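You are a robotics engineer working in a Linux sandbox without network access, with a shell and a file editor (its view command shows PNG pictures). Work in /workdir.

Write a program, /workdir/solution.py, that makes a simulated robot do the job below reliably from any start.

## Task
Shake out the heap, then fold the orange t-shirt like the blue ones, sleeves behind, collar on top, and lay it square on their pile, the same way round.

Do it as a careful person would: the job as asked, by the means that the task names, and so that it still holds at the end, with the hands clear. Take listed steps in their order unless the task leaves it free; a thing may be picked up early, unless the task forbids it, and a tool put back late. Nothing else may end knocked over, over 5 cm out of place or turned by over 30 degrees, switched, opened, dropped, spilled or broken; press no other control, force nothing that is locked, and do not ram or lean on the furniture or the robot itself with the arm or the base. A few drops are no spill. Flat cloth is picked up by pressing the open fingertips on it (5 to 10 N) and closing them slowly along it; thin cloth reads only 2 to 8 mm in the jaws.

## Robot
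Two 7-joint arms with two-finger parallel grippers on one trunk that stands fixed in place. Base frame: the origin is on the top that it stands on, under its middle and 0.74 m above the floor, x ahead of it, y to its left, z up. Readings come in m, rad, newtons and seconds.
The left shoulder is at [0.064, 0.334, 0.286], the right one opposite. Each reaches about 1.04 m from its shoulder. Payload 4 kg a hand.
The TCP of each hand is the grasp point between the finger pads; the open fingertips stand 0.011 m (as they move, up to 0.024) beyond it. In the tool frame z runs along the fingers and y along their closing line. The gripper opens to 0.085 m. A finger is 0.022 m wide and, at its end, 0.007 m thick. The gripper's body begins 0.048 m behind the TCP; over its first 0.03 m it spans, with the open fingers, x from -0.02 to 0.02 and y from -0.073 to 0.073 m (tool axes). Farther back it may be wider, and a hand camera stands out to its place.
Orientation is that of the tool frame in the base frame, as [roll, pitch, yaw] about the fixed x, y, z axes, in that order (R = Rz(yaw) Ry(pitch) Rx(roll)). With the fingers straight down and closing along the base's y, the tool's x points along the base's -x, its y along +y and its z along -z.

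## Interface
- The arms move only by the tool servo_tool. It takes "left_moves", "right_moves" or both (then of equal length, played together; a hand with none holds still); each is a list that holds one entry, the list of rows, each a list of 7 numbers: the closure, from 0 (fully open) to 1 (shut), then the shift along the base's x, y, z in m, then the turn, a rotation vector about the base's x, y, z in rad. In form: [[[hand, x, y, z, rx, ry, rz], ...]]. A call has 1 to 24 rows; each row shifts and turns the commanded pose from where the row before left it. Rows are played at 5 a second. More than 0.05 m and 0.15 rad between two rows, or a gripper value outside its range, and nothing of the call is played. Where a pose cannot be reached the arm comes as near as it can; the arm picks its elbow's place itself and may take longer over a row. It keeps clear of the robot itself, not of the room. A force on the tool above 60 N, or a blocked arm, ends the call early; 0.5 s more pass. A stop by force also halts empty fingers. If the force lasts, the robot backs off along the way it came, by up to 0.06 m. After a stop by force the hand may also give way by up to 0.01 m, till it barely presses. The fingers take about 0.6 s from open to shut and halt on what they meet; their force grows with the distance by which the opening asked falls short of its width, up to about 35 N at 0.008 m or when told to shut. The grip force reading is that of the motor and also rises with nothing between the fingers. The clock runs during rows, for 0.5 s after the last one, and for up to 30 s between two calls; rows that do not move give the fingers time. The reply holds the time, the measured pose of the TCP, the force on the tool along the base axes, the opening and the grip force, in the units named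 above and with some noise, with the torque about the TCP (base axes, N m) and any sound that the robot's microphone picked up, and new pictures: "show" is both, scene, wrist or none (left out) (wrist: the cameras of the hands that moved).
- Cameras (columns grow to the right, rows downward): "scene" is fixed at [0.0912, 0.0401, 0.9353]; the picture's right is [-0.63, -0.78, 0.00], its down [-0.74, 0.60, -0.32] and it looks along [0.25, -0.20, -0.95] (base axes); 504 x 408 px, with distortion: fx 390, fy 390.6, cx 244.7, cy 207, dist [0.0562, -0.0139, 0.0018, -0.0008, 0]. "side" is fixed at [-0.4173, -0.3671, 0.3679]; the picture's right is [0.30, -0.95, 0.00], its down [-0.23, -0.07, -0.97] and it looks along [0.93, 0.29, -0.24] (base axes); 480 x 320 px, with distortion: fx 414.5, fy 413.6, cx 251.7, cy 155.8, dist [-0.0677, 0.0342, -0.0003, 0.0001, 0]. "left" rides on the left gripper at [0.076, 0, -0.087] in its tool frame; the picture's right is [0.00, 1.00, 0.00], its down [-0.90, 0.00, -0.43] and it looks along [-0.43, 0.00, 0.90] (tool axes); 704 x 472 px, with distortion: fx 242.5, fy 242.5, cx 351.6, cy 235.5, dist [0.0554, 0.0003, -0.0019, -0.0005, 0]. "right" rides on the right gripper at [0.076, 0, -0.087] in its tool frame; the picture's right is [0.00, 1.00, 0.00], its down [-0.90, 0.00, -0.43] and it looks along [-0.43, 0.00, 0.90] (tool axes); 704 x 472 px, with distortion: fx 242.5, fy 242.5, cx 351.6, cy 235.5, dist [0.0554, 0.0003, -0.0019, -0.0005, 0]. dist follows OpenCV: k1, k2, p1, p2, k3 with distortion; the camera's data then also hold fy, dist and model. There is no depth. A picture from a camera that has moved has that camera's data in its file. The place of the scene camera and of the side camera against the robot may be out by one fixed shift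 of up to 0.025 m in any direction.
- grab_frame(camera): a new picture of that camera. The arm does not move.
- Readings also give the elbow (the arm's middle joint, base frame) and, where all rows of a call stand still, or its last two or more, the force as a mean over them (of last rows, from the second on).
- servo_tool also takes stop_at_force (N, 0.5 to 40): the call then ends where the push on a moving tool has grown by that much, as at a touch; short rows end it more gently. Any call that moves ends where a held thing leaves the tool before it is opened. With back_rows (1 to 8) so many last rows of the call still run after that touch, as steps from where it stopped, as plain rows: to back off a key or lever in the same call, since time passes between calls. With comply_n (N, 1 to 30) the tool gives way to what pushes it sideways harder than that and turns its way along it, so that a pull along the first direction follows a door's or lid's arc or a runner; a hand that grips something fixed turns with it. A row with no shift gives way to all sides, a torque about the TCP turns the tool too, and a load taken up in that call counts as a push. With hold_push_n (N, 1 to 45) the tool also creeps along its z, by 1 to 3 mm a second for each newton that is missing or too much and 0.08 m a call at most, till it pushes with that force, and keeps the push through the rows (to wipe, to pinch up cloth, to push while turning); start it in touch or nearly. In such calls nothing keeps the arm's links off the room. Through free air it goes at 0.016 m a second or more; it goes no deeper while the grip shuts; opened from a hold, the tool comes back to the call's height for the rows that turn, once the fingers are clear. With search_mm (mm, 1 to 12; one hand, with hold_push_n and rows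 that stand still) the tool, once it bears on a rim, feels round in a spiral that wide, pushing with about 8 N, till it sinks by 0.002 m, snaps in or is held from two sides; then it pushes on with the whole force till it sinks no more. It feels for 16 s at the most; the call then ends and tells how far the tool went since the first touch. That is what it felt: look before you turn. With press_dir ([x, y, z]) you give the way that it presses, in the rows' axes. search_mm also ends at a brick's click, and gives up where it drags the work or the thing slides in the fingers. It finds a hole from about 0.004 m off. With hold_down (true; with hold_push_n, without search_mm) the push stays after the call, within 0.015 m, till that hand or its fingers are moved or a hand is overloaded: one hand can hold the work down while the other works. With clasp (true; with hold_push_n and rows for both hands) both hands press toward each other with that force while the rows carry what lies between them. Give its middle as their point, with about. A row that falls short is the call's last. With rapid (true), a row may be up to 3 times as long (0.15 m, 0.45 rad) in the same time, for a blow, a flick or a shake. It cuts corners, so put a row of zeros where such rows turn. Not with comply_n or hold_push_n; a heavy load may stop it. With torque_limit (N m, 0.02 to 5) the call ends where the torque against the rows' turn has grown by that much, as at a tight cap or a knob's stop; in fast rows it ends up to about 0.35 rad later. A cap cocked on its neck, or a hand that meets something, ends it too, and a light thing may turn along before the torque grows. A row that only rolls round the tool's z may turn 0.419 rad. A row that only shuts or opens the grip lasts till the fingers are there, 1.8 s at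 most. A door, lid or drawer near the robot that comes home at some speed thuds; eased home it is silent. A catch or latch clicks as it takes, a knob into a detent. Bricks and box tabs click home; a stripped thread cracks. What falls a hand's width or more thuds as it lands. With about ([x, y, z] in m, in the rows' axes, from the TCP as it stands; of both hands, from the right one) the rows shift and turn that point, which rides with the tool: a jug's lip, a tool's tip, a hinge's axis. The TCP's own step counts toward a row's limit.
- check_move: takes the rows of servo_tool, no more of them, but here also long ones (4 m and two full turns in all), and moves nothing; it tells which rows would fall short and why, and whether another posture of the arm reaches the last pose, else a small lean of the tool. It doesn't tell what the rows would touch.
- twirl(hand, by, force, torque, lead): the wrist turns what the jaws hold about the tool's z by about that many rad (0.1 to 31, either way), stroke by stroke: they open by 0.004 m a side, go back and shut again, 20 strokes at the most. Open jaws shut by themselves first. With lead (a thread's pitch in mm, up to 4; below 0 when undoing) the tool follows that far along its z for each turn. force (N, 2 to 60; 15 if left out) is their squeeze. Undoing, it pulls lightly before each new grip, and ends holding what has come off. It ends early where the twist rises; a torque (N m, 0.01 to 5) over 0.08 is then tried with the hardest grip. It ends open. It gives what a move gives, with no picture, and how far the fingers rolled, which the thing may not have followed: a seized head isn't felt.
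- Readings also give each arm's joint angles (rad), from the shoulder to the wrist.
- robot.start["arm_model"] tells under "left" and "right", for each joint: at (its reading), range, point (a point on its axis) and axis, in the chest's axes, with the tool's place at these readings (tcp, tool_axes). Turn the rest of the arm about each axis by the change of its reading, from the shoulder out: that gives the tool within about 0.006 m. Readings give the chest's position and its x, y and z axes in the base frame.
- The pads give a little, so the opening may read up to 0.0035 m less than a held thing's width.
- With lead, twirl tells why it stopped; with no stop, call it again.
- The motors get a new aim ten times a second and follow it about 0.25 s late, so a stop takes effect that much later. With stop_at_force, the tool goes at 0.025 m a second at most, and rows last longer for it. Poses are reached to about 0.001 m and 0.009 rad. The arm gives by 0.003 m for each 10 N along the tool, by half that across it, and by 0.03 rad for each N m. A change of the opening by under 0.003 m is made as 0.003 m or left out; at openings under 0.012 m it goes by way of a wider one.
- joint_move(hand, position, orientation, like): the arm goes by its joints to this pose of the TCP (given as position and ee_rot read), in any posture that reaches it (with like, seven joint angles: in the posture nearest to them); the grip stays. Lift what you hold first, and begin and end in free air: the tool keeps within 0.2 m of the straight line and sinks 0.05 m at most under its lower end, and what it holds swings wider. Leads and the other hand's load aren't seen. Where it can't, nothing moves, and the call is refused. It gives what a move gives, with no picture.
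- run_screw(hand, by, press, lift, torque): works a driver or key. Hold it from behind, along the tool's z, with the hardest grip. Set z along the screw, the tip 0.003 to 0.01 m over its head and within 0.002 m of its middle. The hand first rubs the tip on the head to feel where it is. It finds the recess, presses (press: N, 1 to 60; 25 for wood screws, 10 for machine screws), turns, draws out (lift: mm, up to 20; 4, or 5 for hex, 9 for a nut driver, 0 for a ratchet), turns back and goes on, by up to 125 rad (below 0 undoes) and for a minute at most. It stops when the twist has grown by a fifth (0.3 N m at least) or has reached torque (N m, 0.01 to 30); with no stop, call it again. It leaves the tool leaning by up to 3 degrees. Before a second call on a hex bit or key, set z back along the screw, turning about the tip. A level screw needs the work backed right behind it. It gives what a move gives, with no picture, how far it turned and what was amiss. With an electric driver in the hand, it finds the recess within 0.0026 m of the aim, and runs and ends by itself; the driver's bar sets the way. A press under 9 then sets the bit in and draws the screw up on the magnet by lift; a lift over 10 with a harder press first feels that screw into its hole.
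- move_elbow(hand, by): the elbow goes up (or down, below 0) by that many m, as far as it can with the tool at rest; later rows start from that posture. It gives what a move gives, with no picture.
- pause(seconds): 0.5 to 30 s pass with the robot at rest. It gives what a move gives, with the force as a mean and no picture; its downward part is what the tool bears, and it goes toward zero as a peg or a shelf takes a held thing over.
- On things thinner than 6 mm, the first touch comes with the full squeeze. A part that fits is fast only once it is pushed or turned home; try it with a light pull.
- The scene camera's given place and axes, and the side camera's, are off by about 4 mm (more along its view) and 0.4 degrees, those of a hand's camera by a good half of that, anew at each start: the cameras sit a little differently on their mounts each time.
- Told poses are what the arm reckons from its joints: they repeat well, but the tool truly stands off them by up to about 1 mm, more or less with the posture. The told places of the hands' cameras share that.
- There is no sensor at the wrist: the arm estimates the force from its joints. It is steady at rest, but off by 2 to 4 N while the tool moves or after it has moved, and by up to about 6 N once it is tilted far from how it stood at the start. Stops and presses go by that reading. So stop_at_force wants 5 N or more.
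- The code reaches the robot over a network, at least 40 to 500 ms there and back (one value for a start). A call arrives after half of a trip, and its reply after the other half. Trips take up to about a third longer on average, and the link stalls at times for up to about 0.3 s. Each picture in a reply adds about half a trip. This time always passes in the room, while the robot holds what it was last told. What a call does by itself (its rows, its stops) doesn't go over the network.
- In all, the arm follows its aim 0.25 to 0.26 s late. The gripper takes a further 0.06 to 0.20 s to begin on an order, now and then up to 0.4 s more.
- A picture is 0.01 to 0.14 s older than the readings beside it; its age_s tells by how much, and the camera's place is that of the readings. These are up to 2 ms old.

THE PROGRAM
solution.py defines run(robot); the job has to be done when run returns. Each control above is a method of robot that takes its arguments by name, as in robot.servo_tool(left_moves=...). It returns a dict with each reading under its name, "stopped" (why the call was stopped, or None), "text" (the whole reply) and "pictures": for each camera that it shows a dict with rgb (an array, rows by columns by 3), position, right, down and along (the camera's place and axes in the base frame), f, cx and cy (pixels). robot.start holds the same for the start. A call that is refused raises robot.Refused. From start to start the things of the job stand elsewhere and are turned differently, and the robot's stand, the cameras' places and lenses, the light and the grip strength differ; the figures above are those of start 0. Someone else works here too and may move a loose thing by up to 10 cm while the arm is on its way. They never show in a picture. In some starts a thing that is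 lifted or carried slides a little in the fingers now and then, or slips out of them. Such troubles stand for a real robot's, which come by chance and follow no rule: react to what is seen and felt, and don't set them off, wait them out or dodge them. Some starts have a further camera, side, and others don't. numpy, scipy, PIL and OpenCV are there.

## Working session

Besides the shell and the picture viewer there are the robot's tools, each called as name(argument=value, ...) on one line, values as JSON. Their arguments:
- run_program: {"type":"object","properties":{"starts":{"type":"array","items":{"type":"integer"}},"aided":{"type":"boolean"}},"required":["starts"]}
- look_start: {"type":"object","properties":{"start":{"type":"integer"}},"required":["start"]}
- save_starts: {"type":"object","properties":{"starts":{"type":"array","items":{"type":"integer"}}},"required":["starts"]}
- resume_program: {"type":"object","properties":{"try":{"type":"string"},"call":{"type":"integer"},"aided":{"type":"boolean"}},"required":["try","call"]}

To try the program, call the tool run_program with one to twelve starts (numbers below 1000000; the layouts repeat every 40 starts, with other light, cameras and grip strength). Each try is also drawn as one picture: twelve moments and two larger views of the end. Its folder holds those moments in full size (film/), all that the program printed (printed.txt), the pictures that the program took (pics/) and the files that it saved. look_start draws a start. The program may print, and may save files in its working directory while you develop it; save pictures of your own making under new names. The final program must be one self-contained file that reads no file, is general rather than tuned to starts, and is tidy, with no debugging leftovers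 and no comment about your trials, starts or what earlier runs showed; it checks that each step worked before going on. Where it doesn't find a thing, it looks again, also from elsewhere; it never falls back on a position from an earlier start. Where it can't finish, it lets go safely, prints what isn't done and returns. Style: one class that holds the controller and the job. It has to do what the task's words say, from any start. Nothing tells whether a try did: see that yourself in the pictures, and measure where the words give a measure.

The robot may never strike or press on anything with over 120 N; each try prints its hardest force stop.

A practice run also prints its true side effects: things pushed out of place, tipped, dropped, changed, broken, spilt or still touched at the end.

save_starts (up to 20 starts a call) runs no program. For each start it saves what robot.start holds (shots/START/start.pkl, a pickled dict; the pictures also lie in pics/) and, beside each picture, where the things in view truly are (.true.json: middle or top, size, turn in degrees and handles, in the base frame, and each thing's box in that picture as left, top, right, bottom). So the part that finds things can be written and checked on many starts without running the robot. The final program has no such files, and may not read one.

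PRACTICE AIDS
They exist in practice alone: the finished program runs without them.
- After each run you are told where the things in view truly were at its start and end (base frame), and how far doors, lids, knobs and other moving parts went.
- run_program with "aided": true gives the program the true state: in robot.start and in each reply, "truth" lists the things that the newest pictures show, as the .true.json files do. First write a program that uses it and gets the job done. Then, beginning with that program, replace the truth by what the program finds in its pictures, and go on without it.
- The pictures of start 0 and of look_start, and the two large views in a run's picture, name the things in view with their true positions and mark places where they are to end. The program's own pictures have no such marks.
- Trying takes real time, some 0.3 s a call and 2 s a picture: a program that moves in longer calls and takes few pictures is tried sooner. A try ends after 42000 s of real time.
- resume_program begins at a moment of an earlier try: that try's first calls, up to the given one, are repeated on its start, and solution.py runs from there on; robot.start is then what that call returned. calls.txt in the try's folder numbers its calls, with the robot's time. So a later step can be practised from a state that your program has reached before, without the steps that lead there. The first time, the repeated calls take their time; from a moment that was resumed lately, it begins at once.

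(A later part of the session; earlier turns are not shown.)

View /workdir/runs/003_start10/film.png

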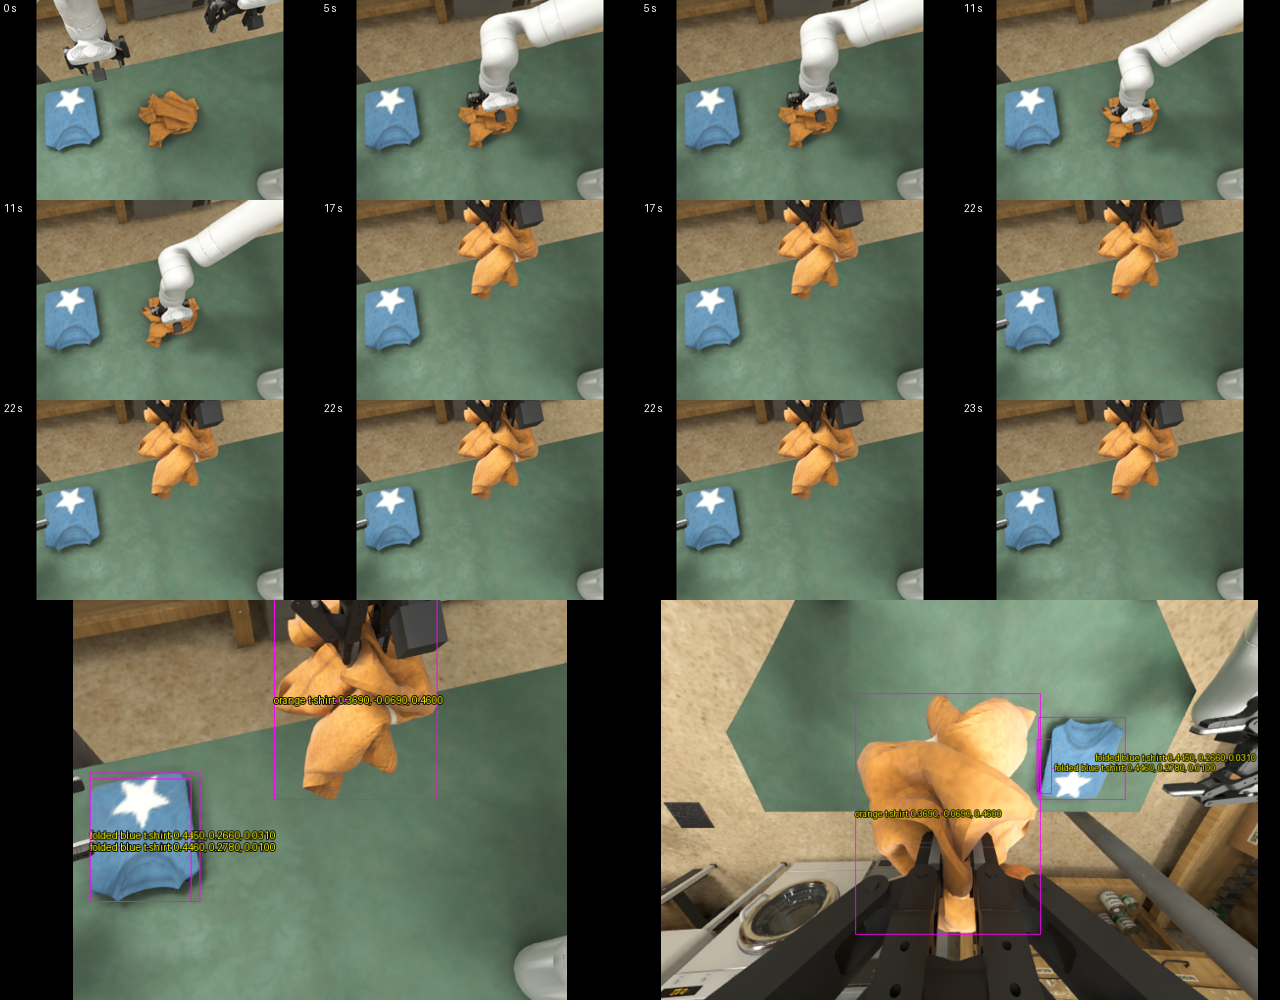

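View /workdir/v/a.png

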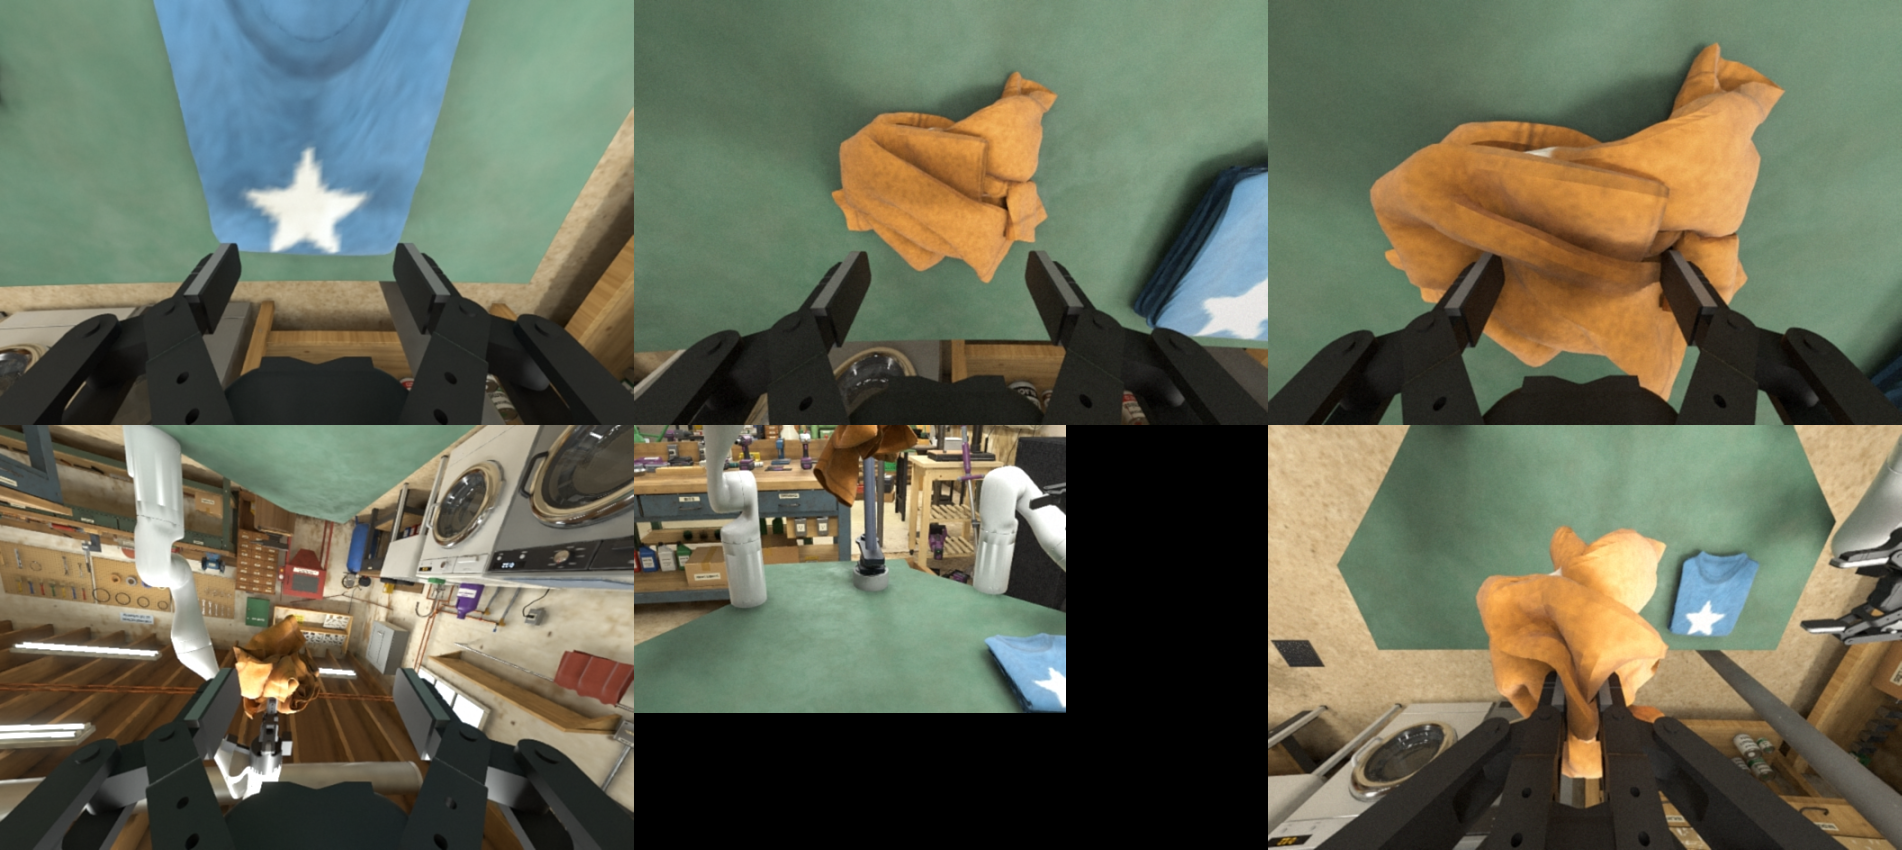

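run_program(starts=[0,1,2,3,5,7,9,13,17,24,31,39], aided=true)

```text
start 0: the program ran to its end; ended at 16 s after 11 calls; force stops 0; side effects: child tee is still touched; picture: runs/004_start0/film.png
truly, at the start (base frame, m): orange t-shirt middle [0.171, -0.182, 0.028], its own corners (two of the hem, then the upper outer ends) [[0.127, -0.133, 0.002], [0.105, -0.222, 0.002], [0.116, -0.261, 0.001], [0.178, -0.089, 0.001]], the middle of its top edge [0.243, -0.254, 0.002], 20% lying open; folded blue t-shirt middle [0.504, 0.055, 0.031], turned 34.0 degrees; folded blue t-shirt middle [0.514, 0.061, 0.01], turned 31.0 degrees
truly, at the end (base frame, m): orange t-shirt middle [0.258, 0.003, 0.412], its own corners (two of the hem, then the upper outer ends) [[0.271, 0.001, 0.185], [0.226, 0.028, 0.22], [0.252, -0.042, 0.435], [0.272, -0.05, 0.36]], the middle of its top edge [0.268, -0.011, 0.606], 10% lying open
2, 0.002], [0.116, -0.261, 0.001], [0.178, -0.089, 0.001]], 'lies_open': 0.2, 'neck': [0.243, -0.254, 0.002]}
[2.5 / 7s] above l [0.2396, -0.2631, 0.1199] F[0.2, -0.6, 0.1] w0.0853 r [0.4199, -0.4499, 0.3511] F[-1.0, -0.1, -1.2] w0.0853
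   truth {'centre': [0.171, -0.182, 0.028], 'corners': [[0.136, -0.067, 0.012], [0.098, -0.267, 0.011], [0.243, -0.285, 0.007], [0.228, -0.101, 0.038]], 'top_z': 0.073, 'own_corners': [[0.127, -0.133, 0.002], [0.105, -0.222, 0.002], [0.116, -0.261, 0.001], [0.178, -0.089, 0.001]], 'lies_open': 0.2, 'neck': [0.243, -0.254, 0.002]}
[4.0 / 13s] low l [0.2402, -0.2628, 0.0299] F[1.6, -0.5, -0.4] w0.0853 r [0.4198, -0.4499, 0.3507] F[-1.0, -0.1, -1.2] w0.0853
[10.4 / 256s] shut l [0.2398, -0.2632, 0.0263] F[1.0, 0.2, 2.1] w0.0065 r [0.4198, -0.4498, 0.3507] F[-0.8, 0.0, -1.3] w0.0853
   truth {'centre': [0.171, -0.183, 0.028], 'corners': [[0.136, -0.067, 0.012], [0.098, -0.267, 0.011], [0.251, -0.28, 0.007], [0.228, -0.101, 0.038]], 'top_z': 0.073, 'own_corners': [[0.127, -0.133, 0.002], [0.105, -0.222, 0.002], [0.116, -0.261, 0.001], [0.178, -0.089, 0.001]], 'lies_open': 0.2, 'neck': [0.236, -0.256, 0.008]}
[12.1 / 345s] lift l [0.2392, -0.2623, 0.1991] F[0.7, -1.3, -1.0] w0.0065 r [0.4198, -0.4498, 0.3507] F[-0.9, -0.1, -1.3] w0.0853
[15.2 / 479s] up l [0.2596, 0.0006, 0.6203] F[0.1, -6.4, -2.2] w0.0059 r [0.4195, -0.4501, 0.3502] F[-0.8, 0.4, -1.4] w0.0853
   truth {'centre': [0.261, 0.01, 0.412], 'corners': [[0.242, 0.1, 0.24], [0.192, -0.046, 0.432], [0.283, -0.053, 0.381], [0.297, 0.096, 0.228]], 'top_z': 0.635, 'own_corners': [[0.284, 0.016, 0.186], [0.234, 0.049, 0.221], [0.251, -0.038, 0.433], [0.271, -0.044, 0.359]], 'lies_open': 0.11, 'neck': [0.267, -0.011, 0.606]}
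t: 15.2
left_position: [0.2596, 0.0006, 0.6203]
left_ee_rot: [-3.135, 1.19, 2.105]
left_force: [0.1, -6.4, -2.2]
left_moment: [0.0, 0.47, 0.4]
left_grip_width: 0.0059
left_finger_force: 6.0
left_joint angles: [1.438, -0.531, 0.148, 1.819, 0.436, 0.702, 2.768]
left_elbow: [0.0371, 0.5409, 0.649]
right_position: [0.4195, -0.4501, 0.3502]
right_ee_rot: [3.142, 0.002, 3.141]
right_force: [-0.8, 0.4, -1.4]
right_moment: [-0.29, -0.02, 0.05]
right_grip_width: 0.0853
right_finger_force: 0.1
right_joint angles: [0.552, 0.241, 1.129, 1.569, -0.22, 1.468, -2.553]
right_elbow: [0.1551, -0.2819, 0.6932]
left joints allow a turn about the tool's z of: [0.873, -6.283]
chest position: [-0.0001, 0.0, 0.2857]
chest axes: [[1.0, 0.0, 0.0], [0.0, 1.0, 0.0], [0.0, 0.0, 1.0]]

start 1: the program ran to its end; ended at 17 s after 11 calls; force stops 0; side effects: child tee is still touched; picture: runs/004_start1/film.png
truly, at the start (base frame, m): orange t-shirt middle [0.208, -0.172, 0.027], its own corners (two of the hem, then the upper outer ends) [[0.209, -0.182, 0.001], [0.228, -0.127, 0.001], [0.241, -0.089, 0.002], [0.177, -0.259, 0.001]], the middle of its top edge [0.295, -0.109, 0.003], 24% lying open; folded blue t-shirt middle [0.559, 0.057, 0.031], turned 53.0 degrees; folded blue t-shirt middle [0.56, 0.061, 0.01], turned 51.0 degrees
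truly, at the end (base frame, m): orange t-shirt middle [0.268, -0.036, 0.489], its own corners (two of the hem, then the upper outer ends) [[0.306, -0.048, 0.284], [0.261, -0.019, 0.316], [0.247, -0.002, 0.496], [0.314, 0.009, 0.406]], the middle of its top edge [0.271, -0.026, 0.629], 11% lying open
truly, parts that move: spares box right front ear turns from 90 (shut) to 0 (open) degrees: -0 at the start, -0 to -0 on the way, -0 at the end
0.127, 0.001], [0.241, -0.089, 0.002], [0.177, -0.259, 0.001]], 'lies_open': 0.24, 'neck': [0.295, -0.109, 0.003]}
[4.3 / 12s] above l [0.2957, -0.082, 0.1423] F[0.0, -0.8, 1.9] w0.0852 r [0.4167, -0.4504, 0.3501] F[0.2, 0.4, -0.1] w0.0852
   truth {'centre': [0.208, -0.172, 0.027], 'corners': [[0.17, -0.056, 0.007], [0.111, -0.171, 0.044], [0.19, -0.308, 0.003], [0.319, -0.136, 0.008]], 'top_z': 0.077, 'own_corners': [[0.209, -0.182, 0.001], [0.228, -0.127, 0.001], [0.241, -0.089, 0.002], [0.177, -0.259, 0.001]], 'lies_open': 0.24, 'neck': [0.295, -0.109, 0.003]}
[6.0 / 27s] low l [0.28, -0.0846, 0.0303] F[-0.4, -0.8, -0.4] w0.0852 r [0.4167, -0.4504, 0.3502] F[0.0, 0.4, -0.2] w0.0852
[10.3 / 210s] shut l [0.28, -0.0856, 0.0259] F[0.0, -0.8, 0.2] w0.0043 r [0.4166, -0.4504, 0.3502] F[0.2, 0.4, -0.2] w0.0852
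   truth {'centre': [0.208, -0.172, 0.027], 'corners': [[0.17, -0.056, 0.007], [0.111, -0.171, 0.045], [0.19, -0.308, 0.003], [0.309, -0.132, 0.005]], 'top_z': 0.076, 'own_corners': [[0.209, -0.182, 0.001], [0.228, -0.127, 0.001], [0.242, -0.088, 0.002], [0.177, -0.258, 0.001]], 'lies_open': 0.23, 'neck': [0.277, -0.106, 0.002]}
[12.5 / 322s] lift l [0.2808, -0.0849, 0.1999] F[0.6, -1.2, 2.2] w0.0041 r [0.4166, -0.4505, 0.3502] F[0.1, 0.4, -0.2] w0.0852
[15.6 / 485s] up l [0.2594, -0.0, 0.6208] F[-2.1, -1.0, -2.0] w0.0041 r [0.4167, -0.4504, 0.3502] F[0.1, 0.4, -0.2] w0.0852
   truth {'centre': [0.269, -0.035, 0.49], 'corners': [[0.199, -0.026, 0.51], [0.214, -0.117, 0.331], [0.349, -0.047, 0.386], [0.293, 0.022, 0.482]], 'top_z': 0.656, 'own_corners': [[0.307, -0.048, 0.284], [0.263, -0.018, 0.316], [0.247, -0.001, 0.496], [0.315, 0.008, 0.407]], 'lies_open': 0.11, 'neck': [0.27, -0.026, 0.63]}
t: 15.6
left_position: [0.2594, -0.0, 0.6208]
left_ee_rot: [-3.134, 1.197, 2.105]
left_force: [-2.1, -1.0, -2.0]
left_moment: [-0.28, -0.08, 0.24]
left_grip_width: 0.0041
left_finger_force: 29.0
left_joint angles: [-0.264, 0.764, -2.752, 1.813, 1.464, 1.602, 2.058]
left_elbow: [0.3349, 0.4223, 0.591]
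right_position: [0.4167, -0.4504, 0.3502]
right_ee_rot: [3.141, 0.0, -3.142]
right_force: [0.1, 0.4, -0.2]
right_moment: [-0.09, 0.01, 0.15]
right_grip_width: 0.0852
right_finger_force: 0.0
right_joint angles: [0.051, 0.155, 0.457, 1.562, -0.07, 1.44, -2.731]
right_elbow: [0.1279, -0.333, 0.7011]
left joints allow a turn about the tool's z of: [0.873, -6.283]
chest position: [-0.0001, -0.0001, 0.2857]
chest axes: [[1.0, 0.0, 0.0], [0.0, 1.0, 0.0], [0.0, 0.0, 1.0]]

start 2: the program ran to its end; ended at 21 s after 11 calls; force stops 0; side effects: child tee is still touched; picture: runs/004_start2/film.png
truly, at the start (base frame, m): orange t-shirt middle [0.349, 0.042, 0.028], its own corners (two of the hem, then the upper outer ends) [[0.284, 0.043, 0.002], [0.334, -0.034, 0.002], [0.37, -0.052, 0.001], [0.286, 0.11, 0.001]], the middle of its top edge [0.451, 0.046, 0.002], 20% lying open; folded blue t-shirt middle [0.437, 0.457, 0.031], turned 91.0 degrees; folded blue t-shirt middle [0.438, 0.466, 0.01], turned 88.0 degrees
truly, at the end (base frame, m): orange t-shirt middle [0.255, 0.019, 0.428], its own corners (two of the hem, then the upper outer ends) [[0.288, 0.013, 0.201], [0.239, 0.039, 0.236], [0.254, -0.033, 0.451], [0.265, -0.027, 0.363]], the middle of its top edge [0.268, -0.013, 0.606], 10% lying open
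.028], 'corners': [[0.241, 0.094, 0.012], [0.362, -0.07, 0.011], [0.474, 0.025, 0.007], [0.328, 0.139, 0.038]], 'top_z': 0.073, 'own_corners': [[0.284, 0.043, 0.002], [0.334, -0.034, 0.002], [0.37, -0.052, 0.001], [0.286, 0.11, 0.001]], 'lies_open': 0.2, 'neck': [0.451, 0.046, 0.002]}
[5.5 / 16s] low l [0.4512, 0.0327, 0.0295] F[0.4, 0.2, 1.3] w0.0852 r [0.4205, -0.4491, 0.35] F[-1.3, -0.3, -0.1] w0.0852
  stopped: stopped in row 2 (left hand): the force on the tool changed by as much as was asked; the commanded pose now lies on the row's line, as far along as the tool got
[7.2 / 22s] touch l [0.4507, 0.0327, 0.0112] F[-1.1, 0.9, 1.9] w0.0852 r [0.4205, -0.4491, 0.3501] F[-1.0, -0.4, -0.4] w0.0852
[15.3 / 392s] shut l [0.4522, 0.033, 0.0241] F[1.2, 1.4, 6.0] w0.0064 r [0.4204, -0.4491, 0.3501] F[-1.2, -0.2, -0.4] w0.0852
   truth {'centre': [0.35, 0.041, 0.028], 'corners': [[0.242, 0.094, 0.012], [0.363, -0.069, 0.011], [0.472, 0.025, 0.018], [0.329, 0.139, 0.038]], 'top_z': 0.073, 'own_corners': [[0.284, 0.043, 0.002], [0.334, -0.034, 0.002], [0.37, -0.052, 0.001], [0.286, 0.11, 0.001]], 'lies_open': 0.19, 'neck': [0.447, 0.033, 0.005]}
[16.8 / 481s] lift l [0.4498, 0.0335, 0.1982] F[1.3, 0.2, 1.0] w0.006 r [0.4205, -0.4491, 0.35] F[-1.0, -0.2, -0.3] w0.0852
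[20.4 / 640s] up l [0.2596, 0.0013, 0.6198] F[0.8, 1.8, 0.8] w0.0048 r [0.4205, -0.4491, 0.3501] F[-0.9, -0.2, -0.3] w0.0852
   truth {'centre': [0.247, 0.019, 0.428], 'corners': [[0.196, 0.086, 0.257], [0.235, -0.063, 0.452], [0.296, -0.007, 0.371], [0.272, 0.102, 0.242]], 'top_z': 0.637, 'own_corners': [[0.265, 0.017, 0.2], [0.221, 0.036, 0.237], [0.251, -0.034, 0.452], [0.257, -0.028, 0.363]], 'lies_open': 0.1, 'neck': [0.268, -0.013, 0.607]}
t: 20.4
left_position: [0.2596, 0.0013, 0.6198]
left_ee_rot: [3.133, 1.188, 2.098]
left_force: [0.8, 1.8, 0.8]
left_moment: [0.22, -0.11, -0.02]
left_grip_width: 0.0048
left_finger_force: 40.9
left_joint angles: [1.14, -0.515, 0.049, 1.819, 0.11, 0.649, 3.056]
left_elbow: [-0.0221, 0.5199, 0.652]
right_position: [0.4205, -0.4491, 0.3501]
right_ee_rot: [-3.14, 0.002, -3.14]
right_force: [-0.9, -0.2, -0.3]
right_moment: [0.03, -0.06, 0.08]
right_grip_width: 0.0852
right_finger_force: 0.0
right_joint angles: [-1.203, 0.398, -1.283, 1.515, 0.384, 1.51, 3.063]
right_elbow: [0.108, -0.4801, 0.6759]
left joints allow a turn about the tool's z of: [0.873, -6.283]
chest position: [0.0001, -0.0001, 0.2859]
chest axes: [[1.0, 0.0, 0.0], [0.0, 1.0, 0.0], [0.0, 0.0, 1.0]]

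start 3: the program ran to its end; ended at 14 s after 11 calls; force stops 0; side effects: none; picture: runs/004_start3/film.png
truly, at the start (base frame, m): orange t-shirt middle [0.167, -0.134, 0.027], its own corners (two of the hem, then the upper outer ends) [[0.166, -0.145, 0.001], [0.201, -0.098, 0.001], [0.226, -0.067, 0.002], [0.11, -0.206, 0.001]], the middle of its top edge [0.27, -0.103, 0.003], 24% lying open; folded blue t-shirt middle [0.438, 0.062, 0.031], turned 27.0 degrees; folded blue t-shirt middle [0.446, 0.063, 0.01], turned 25.0 degrees
truly, at the end (base frame, m): orange t-shirt middle [0.167, -0.136, 0.026], its own corners (two of the hem, then the upper outer ends) [[0.166, -0.145, 0.001], [0.201, -0.098, 0.001], [0.226, -0.067, 0.002], [0.099, -0.217, 0.001]], the middle of its top edge [0.27, -0.104, 0.003], 25% lying open
truly, parts that move: spares box right front ear turns from 90 (shut) to 0 (open) degrees: -0 at the start, -0 to -0 on the way, -0 at the end; spares box right side turns from 90 (shut) to 0 (open) degrees: 0 at the start, 0 to 0 on the way, 0 at the end; spares box right back ear turns from 90 (shut) to 0 (open) degrees: 0 at the start, 0 to 0 on the way, 0 at the end
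, 0.001]], 'lies_open': 0.24, 'neck': [0.27, -0.103, 0.003]}
[5.4 / 23s] low l [0.1067, -0.2241, 0.0297] F[-2.6, 0.4, -2.1] w0.085 r [0.4198, -0.4497, 0.35] F[1.9, 0.1, -0.3] w0.085
  stopped: stopped in row 2 (left hand): the force on the tool changed by as much as was asked; the commanded pose now lies on the row's line, as far along as the tool got
[7.1 / 78s] touch l [0.1075, -0.2248, 0.0109] F[-1.3, -0.8, 0.3] w0.085 r [0.4198, -0.4498, 0.3501] F[1.7, 0.4, -0.1] w0.085
  stopped: stopped in row 1 (left hand): the held thing left the tool; the commanded pose is now the measured one
[8.5 / 137s] shut l [0.1066, -0.2253, 0.0164] F[-2.5, 0.9, -2.2] w0.071 r [0.4198, -0.4498, 0.3501] F[1.6, 0.4, -0.1] w0.085
   truth {'centre': [0.167, -0.134, 0.027], 'corners': [[0.078, -0.093, 0.037], [0.105, -0.257, 0.004], [0.284, -0.136, 0.008], [0.169, -0.013, 0.007]], 'top_z': 0.077, 'own_corners': [[0.166, -0.145, 0.001], [0.201, -0.098, 0.001], [0.226, -0.067, 0.002], [0.109, -0.206, 0.001]], 'lies_open': 0.24, 'neck': [0.27, -0.103, 0.003]}
  stopped: stopped in row 4 (left hand): the held thing left the tool; the commanded pose is now the measured one
[9.9 / 202s] lift l [0.1075, -0.2254, 0.1262] F[-1.4, -1.5, -1.1] w0.0 r [0.4198, -0.4497, 0.35] F[1.7, 0.3, -0.2] w0.085
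[13.2 / 228s] up l [0.2589, -0.0005, 0.6207] F[-3.7, -3.7, -1.1] w0.0 r [0.4198, -0.4498, 0.35] F[1.5, 0.4, -0.1] w0.085
   truth {'centre': [0.167, -0.136, 0.026], 'corners': [[0.076, -0.102, 0.044], [0.107, -0.268, 0.005], [0.286, -0.129, 0.013], [0.169, -0.013, 0.007]], 'top_z': 0.076, 'own_corners': [[0.166, -0.145, 0.001], [0.201, -0.098, 0.001], [0.226, -0.067, 0.002], [0.099, -0.217, 0.001]], 'lies_open': 0.25, 'neck': [0.27, -0.104, 0.003]}
t: 13.2
left_position: [0.2589, -0.0005, 0.6207]
left_ee_rot: [3.137, 1.188, 2.098]
left_force: [-3.7, -3.7, -1.1]
left_moment: [0.18, -0.3, 0.6]
left_grip_width: 0.0
left_finger_force: 26.8
left_joint angles: [-0.475, 0.709, -2.731, 1.803, 1.349, 1.405, 2.108]
left_elbow: [0.2941, 0.4699, 0.6069]
right_position: [0.4198, -0.4498, 0.35]
right_ee_rot: [3.141, 0.0, -3.142]
right_force: [1.5, 0.4, -0.1]
right_moment: [0.02, 0.05, -0.12]
right_grip_width: 0.085
right_finger_force: 0.1
right_joint angles: [-0.056, 0.161, 0.325, 1.55, -0.051, 1.44, -2.758]
right_elbow: [0.1289, -0.3399, 0.701]
left joints allow a turn about the tool's z of: [0.873, -6.283]
chest position: [0.0, -0.0001, 0.286]
chest axes: [[1.0, 0.0, 0.0], [0.0, 1.0, 0.0], [0.0, 0.0, 1.0]]

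start 5: the program ran to its end; ended at 18 s after 11 calls; force stops 0; side effects: child tee is still touched; picture: runs/004_start5/film.png
truly, at the start (base frame, m): orange t-shirt middle [0.355, -0.02, 0.028], its own corners (two of the hem, then the upper outer ends) [[0.334, -0.082, 0.002], [0.423, -0.057, 0.002], [0.451, -0.029, 0.001], [0.271, -0.06, 0.001]], the middle of its top edge [0.382, 0.079, 0.002], 20% lying open; folded blue t-shirt middle [0.425, 0.386, 0.031], turned 82.0 degrees; folded blue t-shirt middle [0.428, 0.4, 0.01], turned 79.0 degrees
truly, at the end (base frame, m): orange t-shirt middle [0.262, 0.003, 0.387], its own corners (two of the hem, then the upper outer ends) [[0.21, -0.009, 0.352], [0.312, 0.021, 0.186], [0.29, -0.023, 0.175], [0.259, -0.018, 0.55]], the middle of its top edge [0.206, 0.015, 0.364], 11% lying open
.01, 0.038], [0.273, -0.107, 0.012], [0.465, -0.041, 0.011], [0.409, 0.094, 0.007]], 'top_z': 0.073, 'own_corners': [[0.334, -0.082, 0.002], [0.423, -0.057, 0.002], [0.451, -0.029, 0.001], [0.271, -0.06, 0.001]], 'lies_open': 0.2, 'neck': [0.382, 0.079, 0.002]}
[6.2 / 29s] low l [0.2883, -0.0969, 0.0296] F[-0.9, 1.3, 0.8] w0.0853 r [0.4205, -0.4321, 0.3493] F[-2.8, -0.1, -0.4] w0.0853
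  stopped: stopped in row 2 (left hand): the force on the tool changed by as much as was asked; the commanded pose now lies on the row's line, as far along as the tool got
[8.1 / 84s] touch l [0.2886, -0.0971, 0.0124] F[-0.4, 0.1, 0.5] w0.0853 r [0.4205, -0.4321, 0.3493] F[-2.8, -0.1, -0.5] w0.0853
[11.7 / 258s] shut l [0.2894, -0.0975, 0.0254] F[0.4, -1.6, 5.7] w0.0023 r [0.4205, -0.4321, 0.3493] F[-2.7, -0.2, -0.5] w0.0853
   truth {'centre': [0.353, -0.02, 0.028], 'corners': [[0.256, -0.004, 0.038], [0.287, -0.102, 0.016], [0.465, -0.043, 0.009], [0.41, 0.094, 0.007]], 'top_z': 0.073, 'own_corners': [[0.322, -0.075, 0.002], [0.416, -0.065, 0.002], [0.451, -0.029, 0.001], [0.287, -0.061, 0.002]], 'lies_open': 0.19, 'neck': [0.382, 0.079, 0.002]}
[13.9 / 370s] lift l [0.286, -0.0959, 0.1966] F[-0.3, 0.5, -1.4] w0.0023 r [0.4205, -0.4321, 0.3493] F[-2.7, -0.1, -0.4] w0.0853
[17.0 / 498s] up l [0.261, -0.0002, 0.6202] F[0.1, -0.8, -4.2] w0.0023 r [0.4206, -0.4321, 0.3492] F[-2.6, -0.2, -0.6] w0.0853
   truth {'centre': [0.261, 0.006, 0.388], 'corners': [[0.214, -0.058, 0.517], [0.313, -0.064, 0.315], [0.328, 0.034, 0.217], [0.204, 0.07, 0.255]], 'top_z': 0.622, 'own_corners': [[0.21, -0.018, 0.352], [0.304, 0.035, 0.186], [0.295, -0.012, 0.176], [0.262, -0.018, 0.55]], 'lies_open': 0.11, 'neck': [0.204, 0.006, 0.365]}
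t: 17.0
left_position: [0.261, -0.0002, 0.6202]
left_ee_rot: [-3.14, 1.19, 2.1]
left_force: [0.1, -0.8, -4.2]
left_moment: [-0.5, -0.26, -0.02]
left_grip_width: 0.0023
left_finger_force: 34.1
left_joint angles: [-0.229, 0.773, -2.752, 1.806, 1.478, 1.634, 2.063]
left_elbow: [0.3408, 0.4131, 0.5891]
right_position: [0.4206, -0.4321, 0.3492]
right_ee_rot: [3.141, 0.0, -3.14]
right_force: [-2.6, -0.2, -0.6]
right_moment: [-0.05, -0.35, -0.05]
right_grip_width: 0.0853
right_finger_force: 0.0
right_joint angles: [-1.155, 0.36, -1.23, 1.531, 0.339, 1.491, 3.061]
right_elbow: [0.109, -0.464, 0.6819]
left joints allow a turn about the tool's z of: [0.873, -6.283]
chest position: [0.0, 0.0002, 0.2859]
chest axes: [[1.0, 0.0001, 0.0], [-0.0001, 1.0, 0.0], [0.0, 0.0, 1.0]]

start 7: the program ran to its end; ended at 14 s after 11 calls; force stops 0; side effects: child tee is still touched; picture: runs/004_start7/film.png
truly, at the start (base frame, m): orange t-shirt middle [0.196, -0.16, 0.027], its own corners (two of the hem, then the upper outer ends) [[0.188, -0.167, 0.001], [0.245, -0.154, 0.001], [0.284, -0.147, 0.002], [0.106, -0.178, 0.001]], the middle of its top edge [0.294, -0.203, 0.003], 24% lying open; folded blue t-shirt middle [0.509, 0.046, 0.031], turned 32.0 degrees; folded blue t-shirt middle [0.519, 0.051, 0.01], turned 29.0 degrees
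truly, at the end (base frame, m): orange t-shirt middle [0.257, 0.0, 0.428], its own corners (two of the hem, then the upper outer ends) [[0.237, -0.045, 0.222], [0.275, 0.032, 0.241], [0.31, -0.006, 0.449], [0.308, -0.058, 0.361]], the middle of its top edge [0.282, -0.022, 0.611], 10% lying open
truly, parts that move: spares box right side turns from 90 (shut) to 0 (open) degrees: 0 at the start, 0 to 0 on the way, 0 at the end; spares box right back ear turns from 90 (shut) to 0 (open) degrees: 0 at the start, 0 to 0 on the way, 0 at the end; spares box right front ear turns from 90 (shut) to 0 (open) degrees: -0 at the start, -0 to -0 on the way, -0 at the end; spares box right lid wing turns from 90 (shut) to 0 (open) degrees: 0 at the start, 0 to 0 on the way, 0 at the end
47, -0.076, 0.044], [0.07, -0.214, 0.003], [0.283, -0.238, 0.008], [0.276, -0.069, 0.007]], 'top_z': 0.077, 'own_corners': [[0.188, -0.167, 0.001], [0.245, -0.154, 0.001], [0.284, -0.147, 0.002], [0.106, -0.178, 0.001]], 'lies_open': 0.24, 'neck': [0.294, -0.203, 0.003]}
[4.3 / 26s] low l [0.2992, -0.1668, 0.0303] F[0.3, -1.0, 0.3] w0.0851 r [0.4207, -0.4506, 0.3502] F[1.1, -0.2, 1.1] w0.0851
  stopped: stopped in row 2 (left hand): the force on the tool changed by as much as was asked; the commanded pose now lies on the row's line, as far along as the tool got
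[6.0 / 89s] touch l [0.2994, -0.1664, 0.0147] F[0.1, -1.1, 2.3] w0.0851 r [0.4206, -0.4506, 0.3502] F[1.1, -0.2, 1.0] w0.0851
[9.4 / 272s] shut l [0.3001, -0.1691, 0.0273] F[0.2, -3.0, 6.6] w0.0045 r [0.4206, -0.4506, 0.3502] F[1.1, -0.2, 1.0] w0.0851
   truth {'centre': [0.198, -0.157, 0.025], 'corners': [[0.074, -0.197, 0.011], [0.072, -0.219, 0.003], [0.333, -0.171, 0.003], [0.276, -0.063, 0.009]], 'top_z': 0.077, 'own_corners': [[0.187, -0.166, 0.001], [0.246, -0.149, 0.001], [0.288, -0.139, 0.004], [0.105, -0.178, 0.001]], 'lies_open': 0.23, 'neck': [0.295, -0.17, 0.001]}
[10.8 / 354s] lift l [0.2979, -0.1631, 0.1957] F[-0.3, -0.4, -2.0] w0.0045 r [0.4207, -0.4506, 0.3501] F[1.1, -0.2, 1.1] w0.0851
[13.8 / 491s] up l [0.261, -0.0002, 0.6202] F[-0.2, 0.6, -2.1] w0.0045 r [0.4206, -0.4505, 0.3503] F[1.1, -0.1, 1.1] w0.0851
   truth {'centre': [0.256, 0.008, 0.428], 'corners': [[0.192, 0.068, 0.257], [0.263, -0.068, 0.351], [0.315, -0.045, 0.388], [0.247, 0.092, 0.26]], 'top_z': 0.644, 'own_corners': [[0.235, -0.023, 0.219], [0.272, 0.05, 0.243], [0.308, -0.004, 0.448], [0.305, -0.061, 0.361]], 'lies_open': 0.1, 'neck': [0.283, -0.021, 0.611]}
t: 13.8
left_position: [0.261, -0.0002, 0.6202]
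left_ee_rot: [3.126, 1.19, 2.093]
left_force: [-0.2, 0.6, -2.1]
left_moment: [0.03, 0.05, -0.1]
left_grip_width: 0.0045
left_finger_force: 23.6
left_joint angles: [1.438, -0.527, 0.143, 1.819, 0.454, 0.702, 2.754]
left_elbow: [0.0368, 0.5401, 0.65]
right_position: [0.4206, -0.4505, 0.3503]
right_ee_rot: [3.142, 0.0, -3.14]
right_force: [1.1, -0.1, 1.1]
right_moment: [-0.2, -0.15, -0.07]
right_grip_width: 0.0851
right_finger_force: 0.1
right_joint angles: [-0.038, 0.161, 0.346, 1.55, -0.054, 1.44, -2.752]
right_elbow: [0.1291, -0.3378, 0.7011]
left joints allow a turn about the tool's z of: [0.873, -6.283]
chest position: [-0.0001, -0.0001, 0.2859]
chest axes: [[1.0, 0.0, 0.0], [0.0, 1.0, 0.0], [0.0, 0.0, 1.0]]

start 9: the program ran to its end; ended at 14 s after 11 calls; force stops 0; side effects: child tee is still touched; picture: runs/004_start9/film.png
truly, at the start (base frame, m): orange t-shirt middle [0.229, -0.082, 0.027], its own corners (two of the hem, then the upper outer ends) [[0.237, -0.075, 0.001], [0.179, -0.084, 0.001], [0.139, -0.088, 0.002], [0.32, -0.071, 0.001]], the middle of its top edge [0.134, -0.031, 0.003], 24% lying open; folded blue t-shirt middle [0.498, 0.109, 0.031], turned 53.0 degrees; folded blue t-shirt middle [0.499, 0.113, 0.01], turned 50.0 degrees
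truly, at the end (base frame, m): orange t-shirt middle [0.256, 0.01, 0.387], its own corners (two of the hem, then the upper outer ends) [[0.314, -0.001, 0.34], [0.214, -0.036, 0.182], [0.27, 0.078, 0.18], [0.266, -0.01, 0.591]], the middle of its top edge [0.319, -0.014, 0.395], 12% lying open
 -0.075, 0.001], [0.179, -0.084, 0.001], [0.139, -0.088, 0.002], [0.32, -0.071, 0.001]], 'lies_open': 0.24, 'neck': [0.134, -0.031, 0.003]}
[2.3 / 6s] above l [0.3337, -0.046, 0.12] F[-0.8, -0.6, -0.1] w0.0853 r [0.4198, -0.4504, 0.3506] F[2.1, 2.5, -1.5] w0.0853
   truth {'centre': [0.229, -0.082, 0.027], 'corners': [[0.147, 0.002, 0.008], [0.141, -0.166, 0.007], [0.263, -0.174, 0.037], [0.359, -0.038, 0.003]], 'top_z': 0.077, 'own_corners': [[0.237, -0.075, 0.001], [0.179, -0.084, 0.001], [0.139, -0.088, 0.002], [0.32, -0.071, 0.001]], 'lies_open': 0.24, 'neck': [0.134, -0.031, 0.003]}
[3.9 / 13s] low l [0.3343, -0.0458, 0.0295] F[-0.8, 0.9, 1.0] w0.0853 r [0.4201, -0.45, 0.3505] F[2.2, 2.5, -1.5] w0.0853
[7.5 / 97s] shut l [0.3349, -0.0459, 0.0256] F[-1.1, 0.3, 1.4] w0.0053 r [0.4201, -0.45, 0.3505] F[2.2, 2.4, -1.7] w0.0853
   truth {'centre': [0.23, -0.081, 0.027], 'corners': [[0.15, 0.003, 0.008], [0.141, -0.166, 0.007], [0.263, -0.174, 0.037], [0.359, -0.039, 0.015]], 'top_z': 0.076, 'own_corners': [[0.237, -0.075, 0.001], [0.179, -0.084, 0.001], [0.139, -0.088, 0.002], [0.313, -0.053, 0.005]], 'lies_open': 0.23, 'neck': [0.134, -0.03, 0.003]}
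[9.5 / 225s] lift l [0.3345, -0.0456, 0.2007] F[-0.3, 0.1, -1.5] w0.0053 r [0.4202, -0.45, 0.3505] F[2.4, 2.3, -1.6] w0.0853
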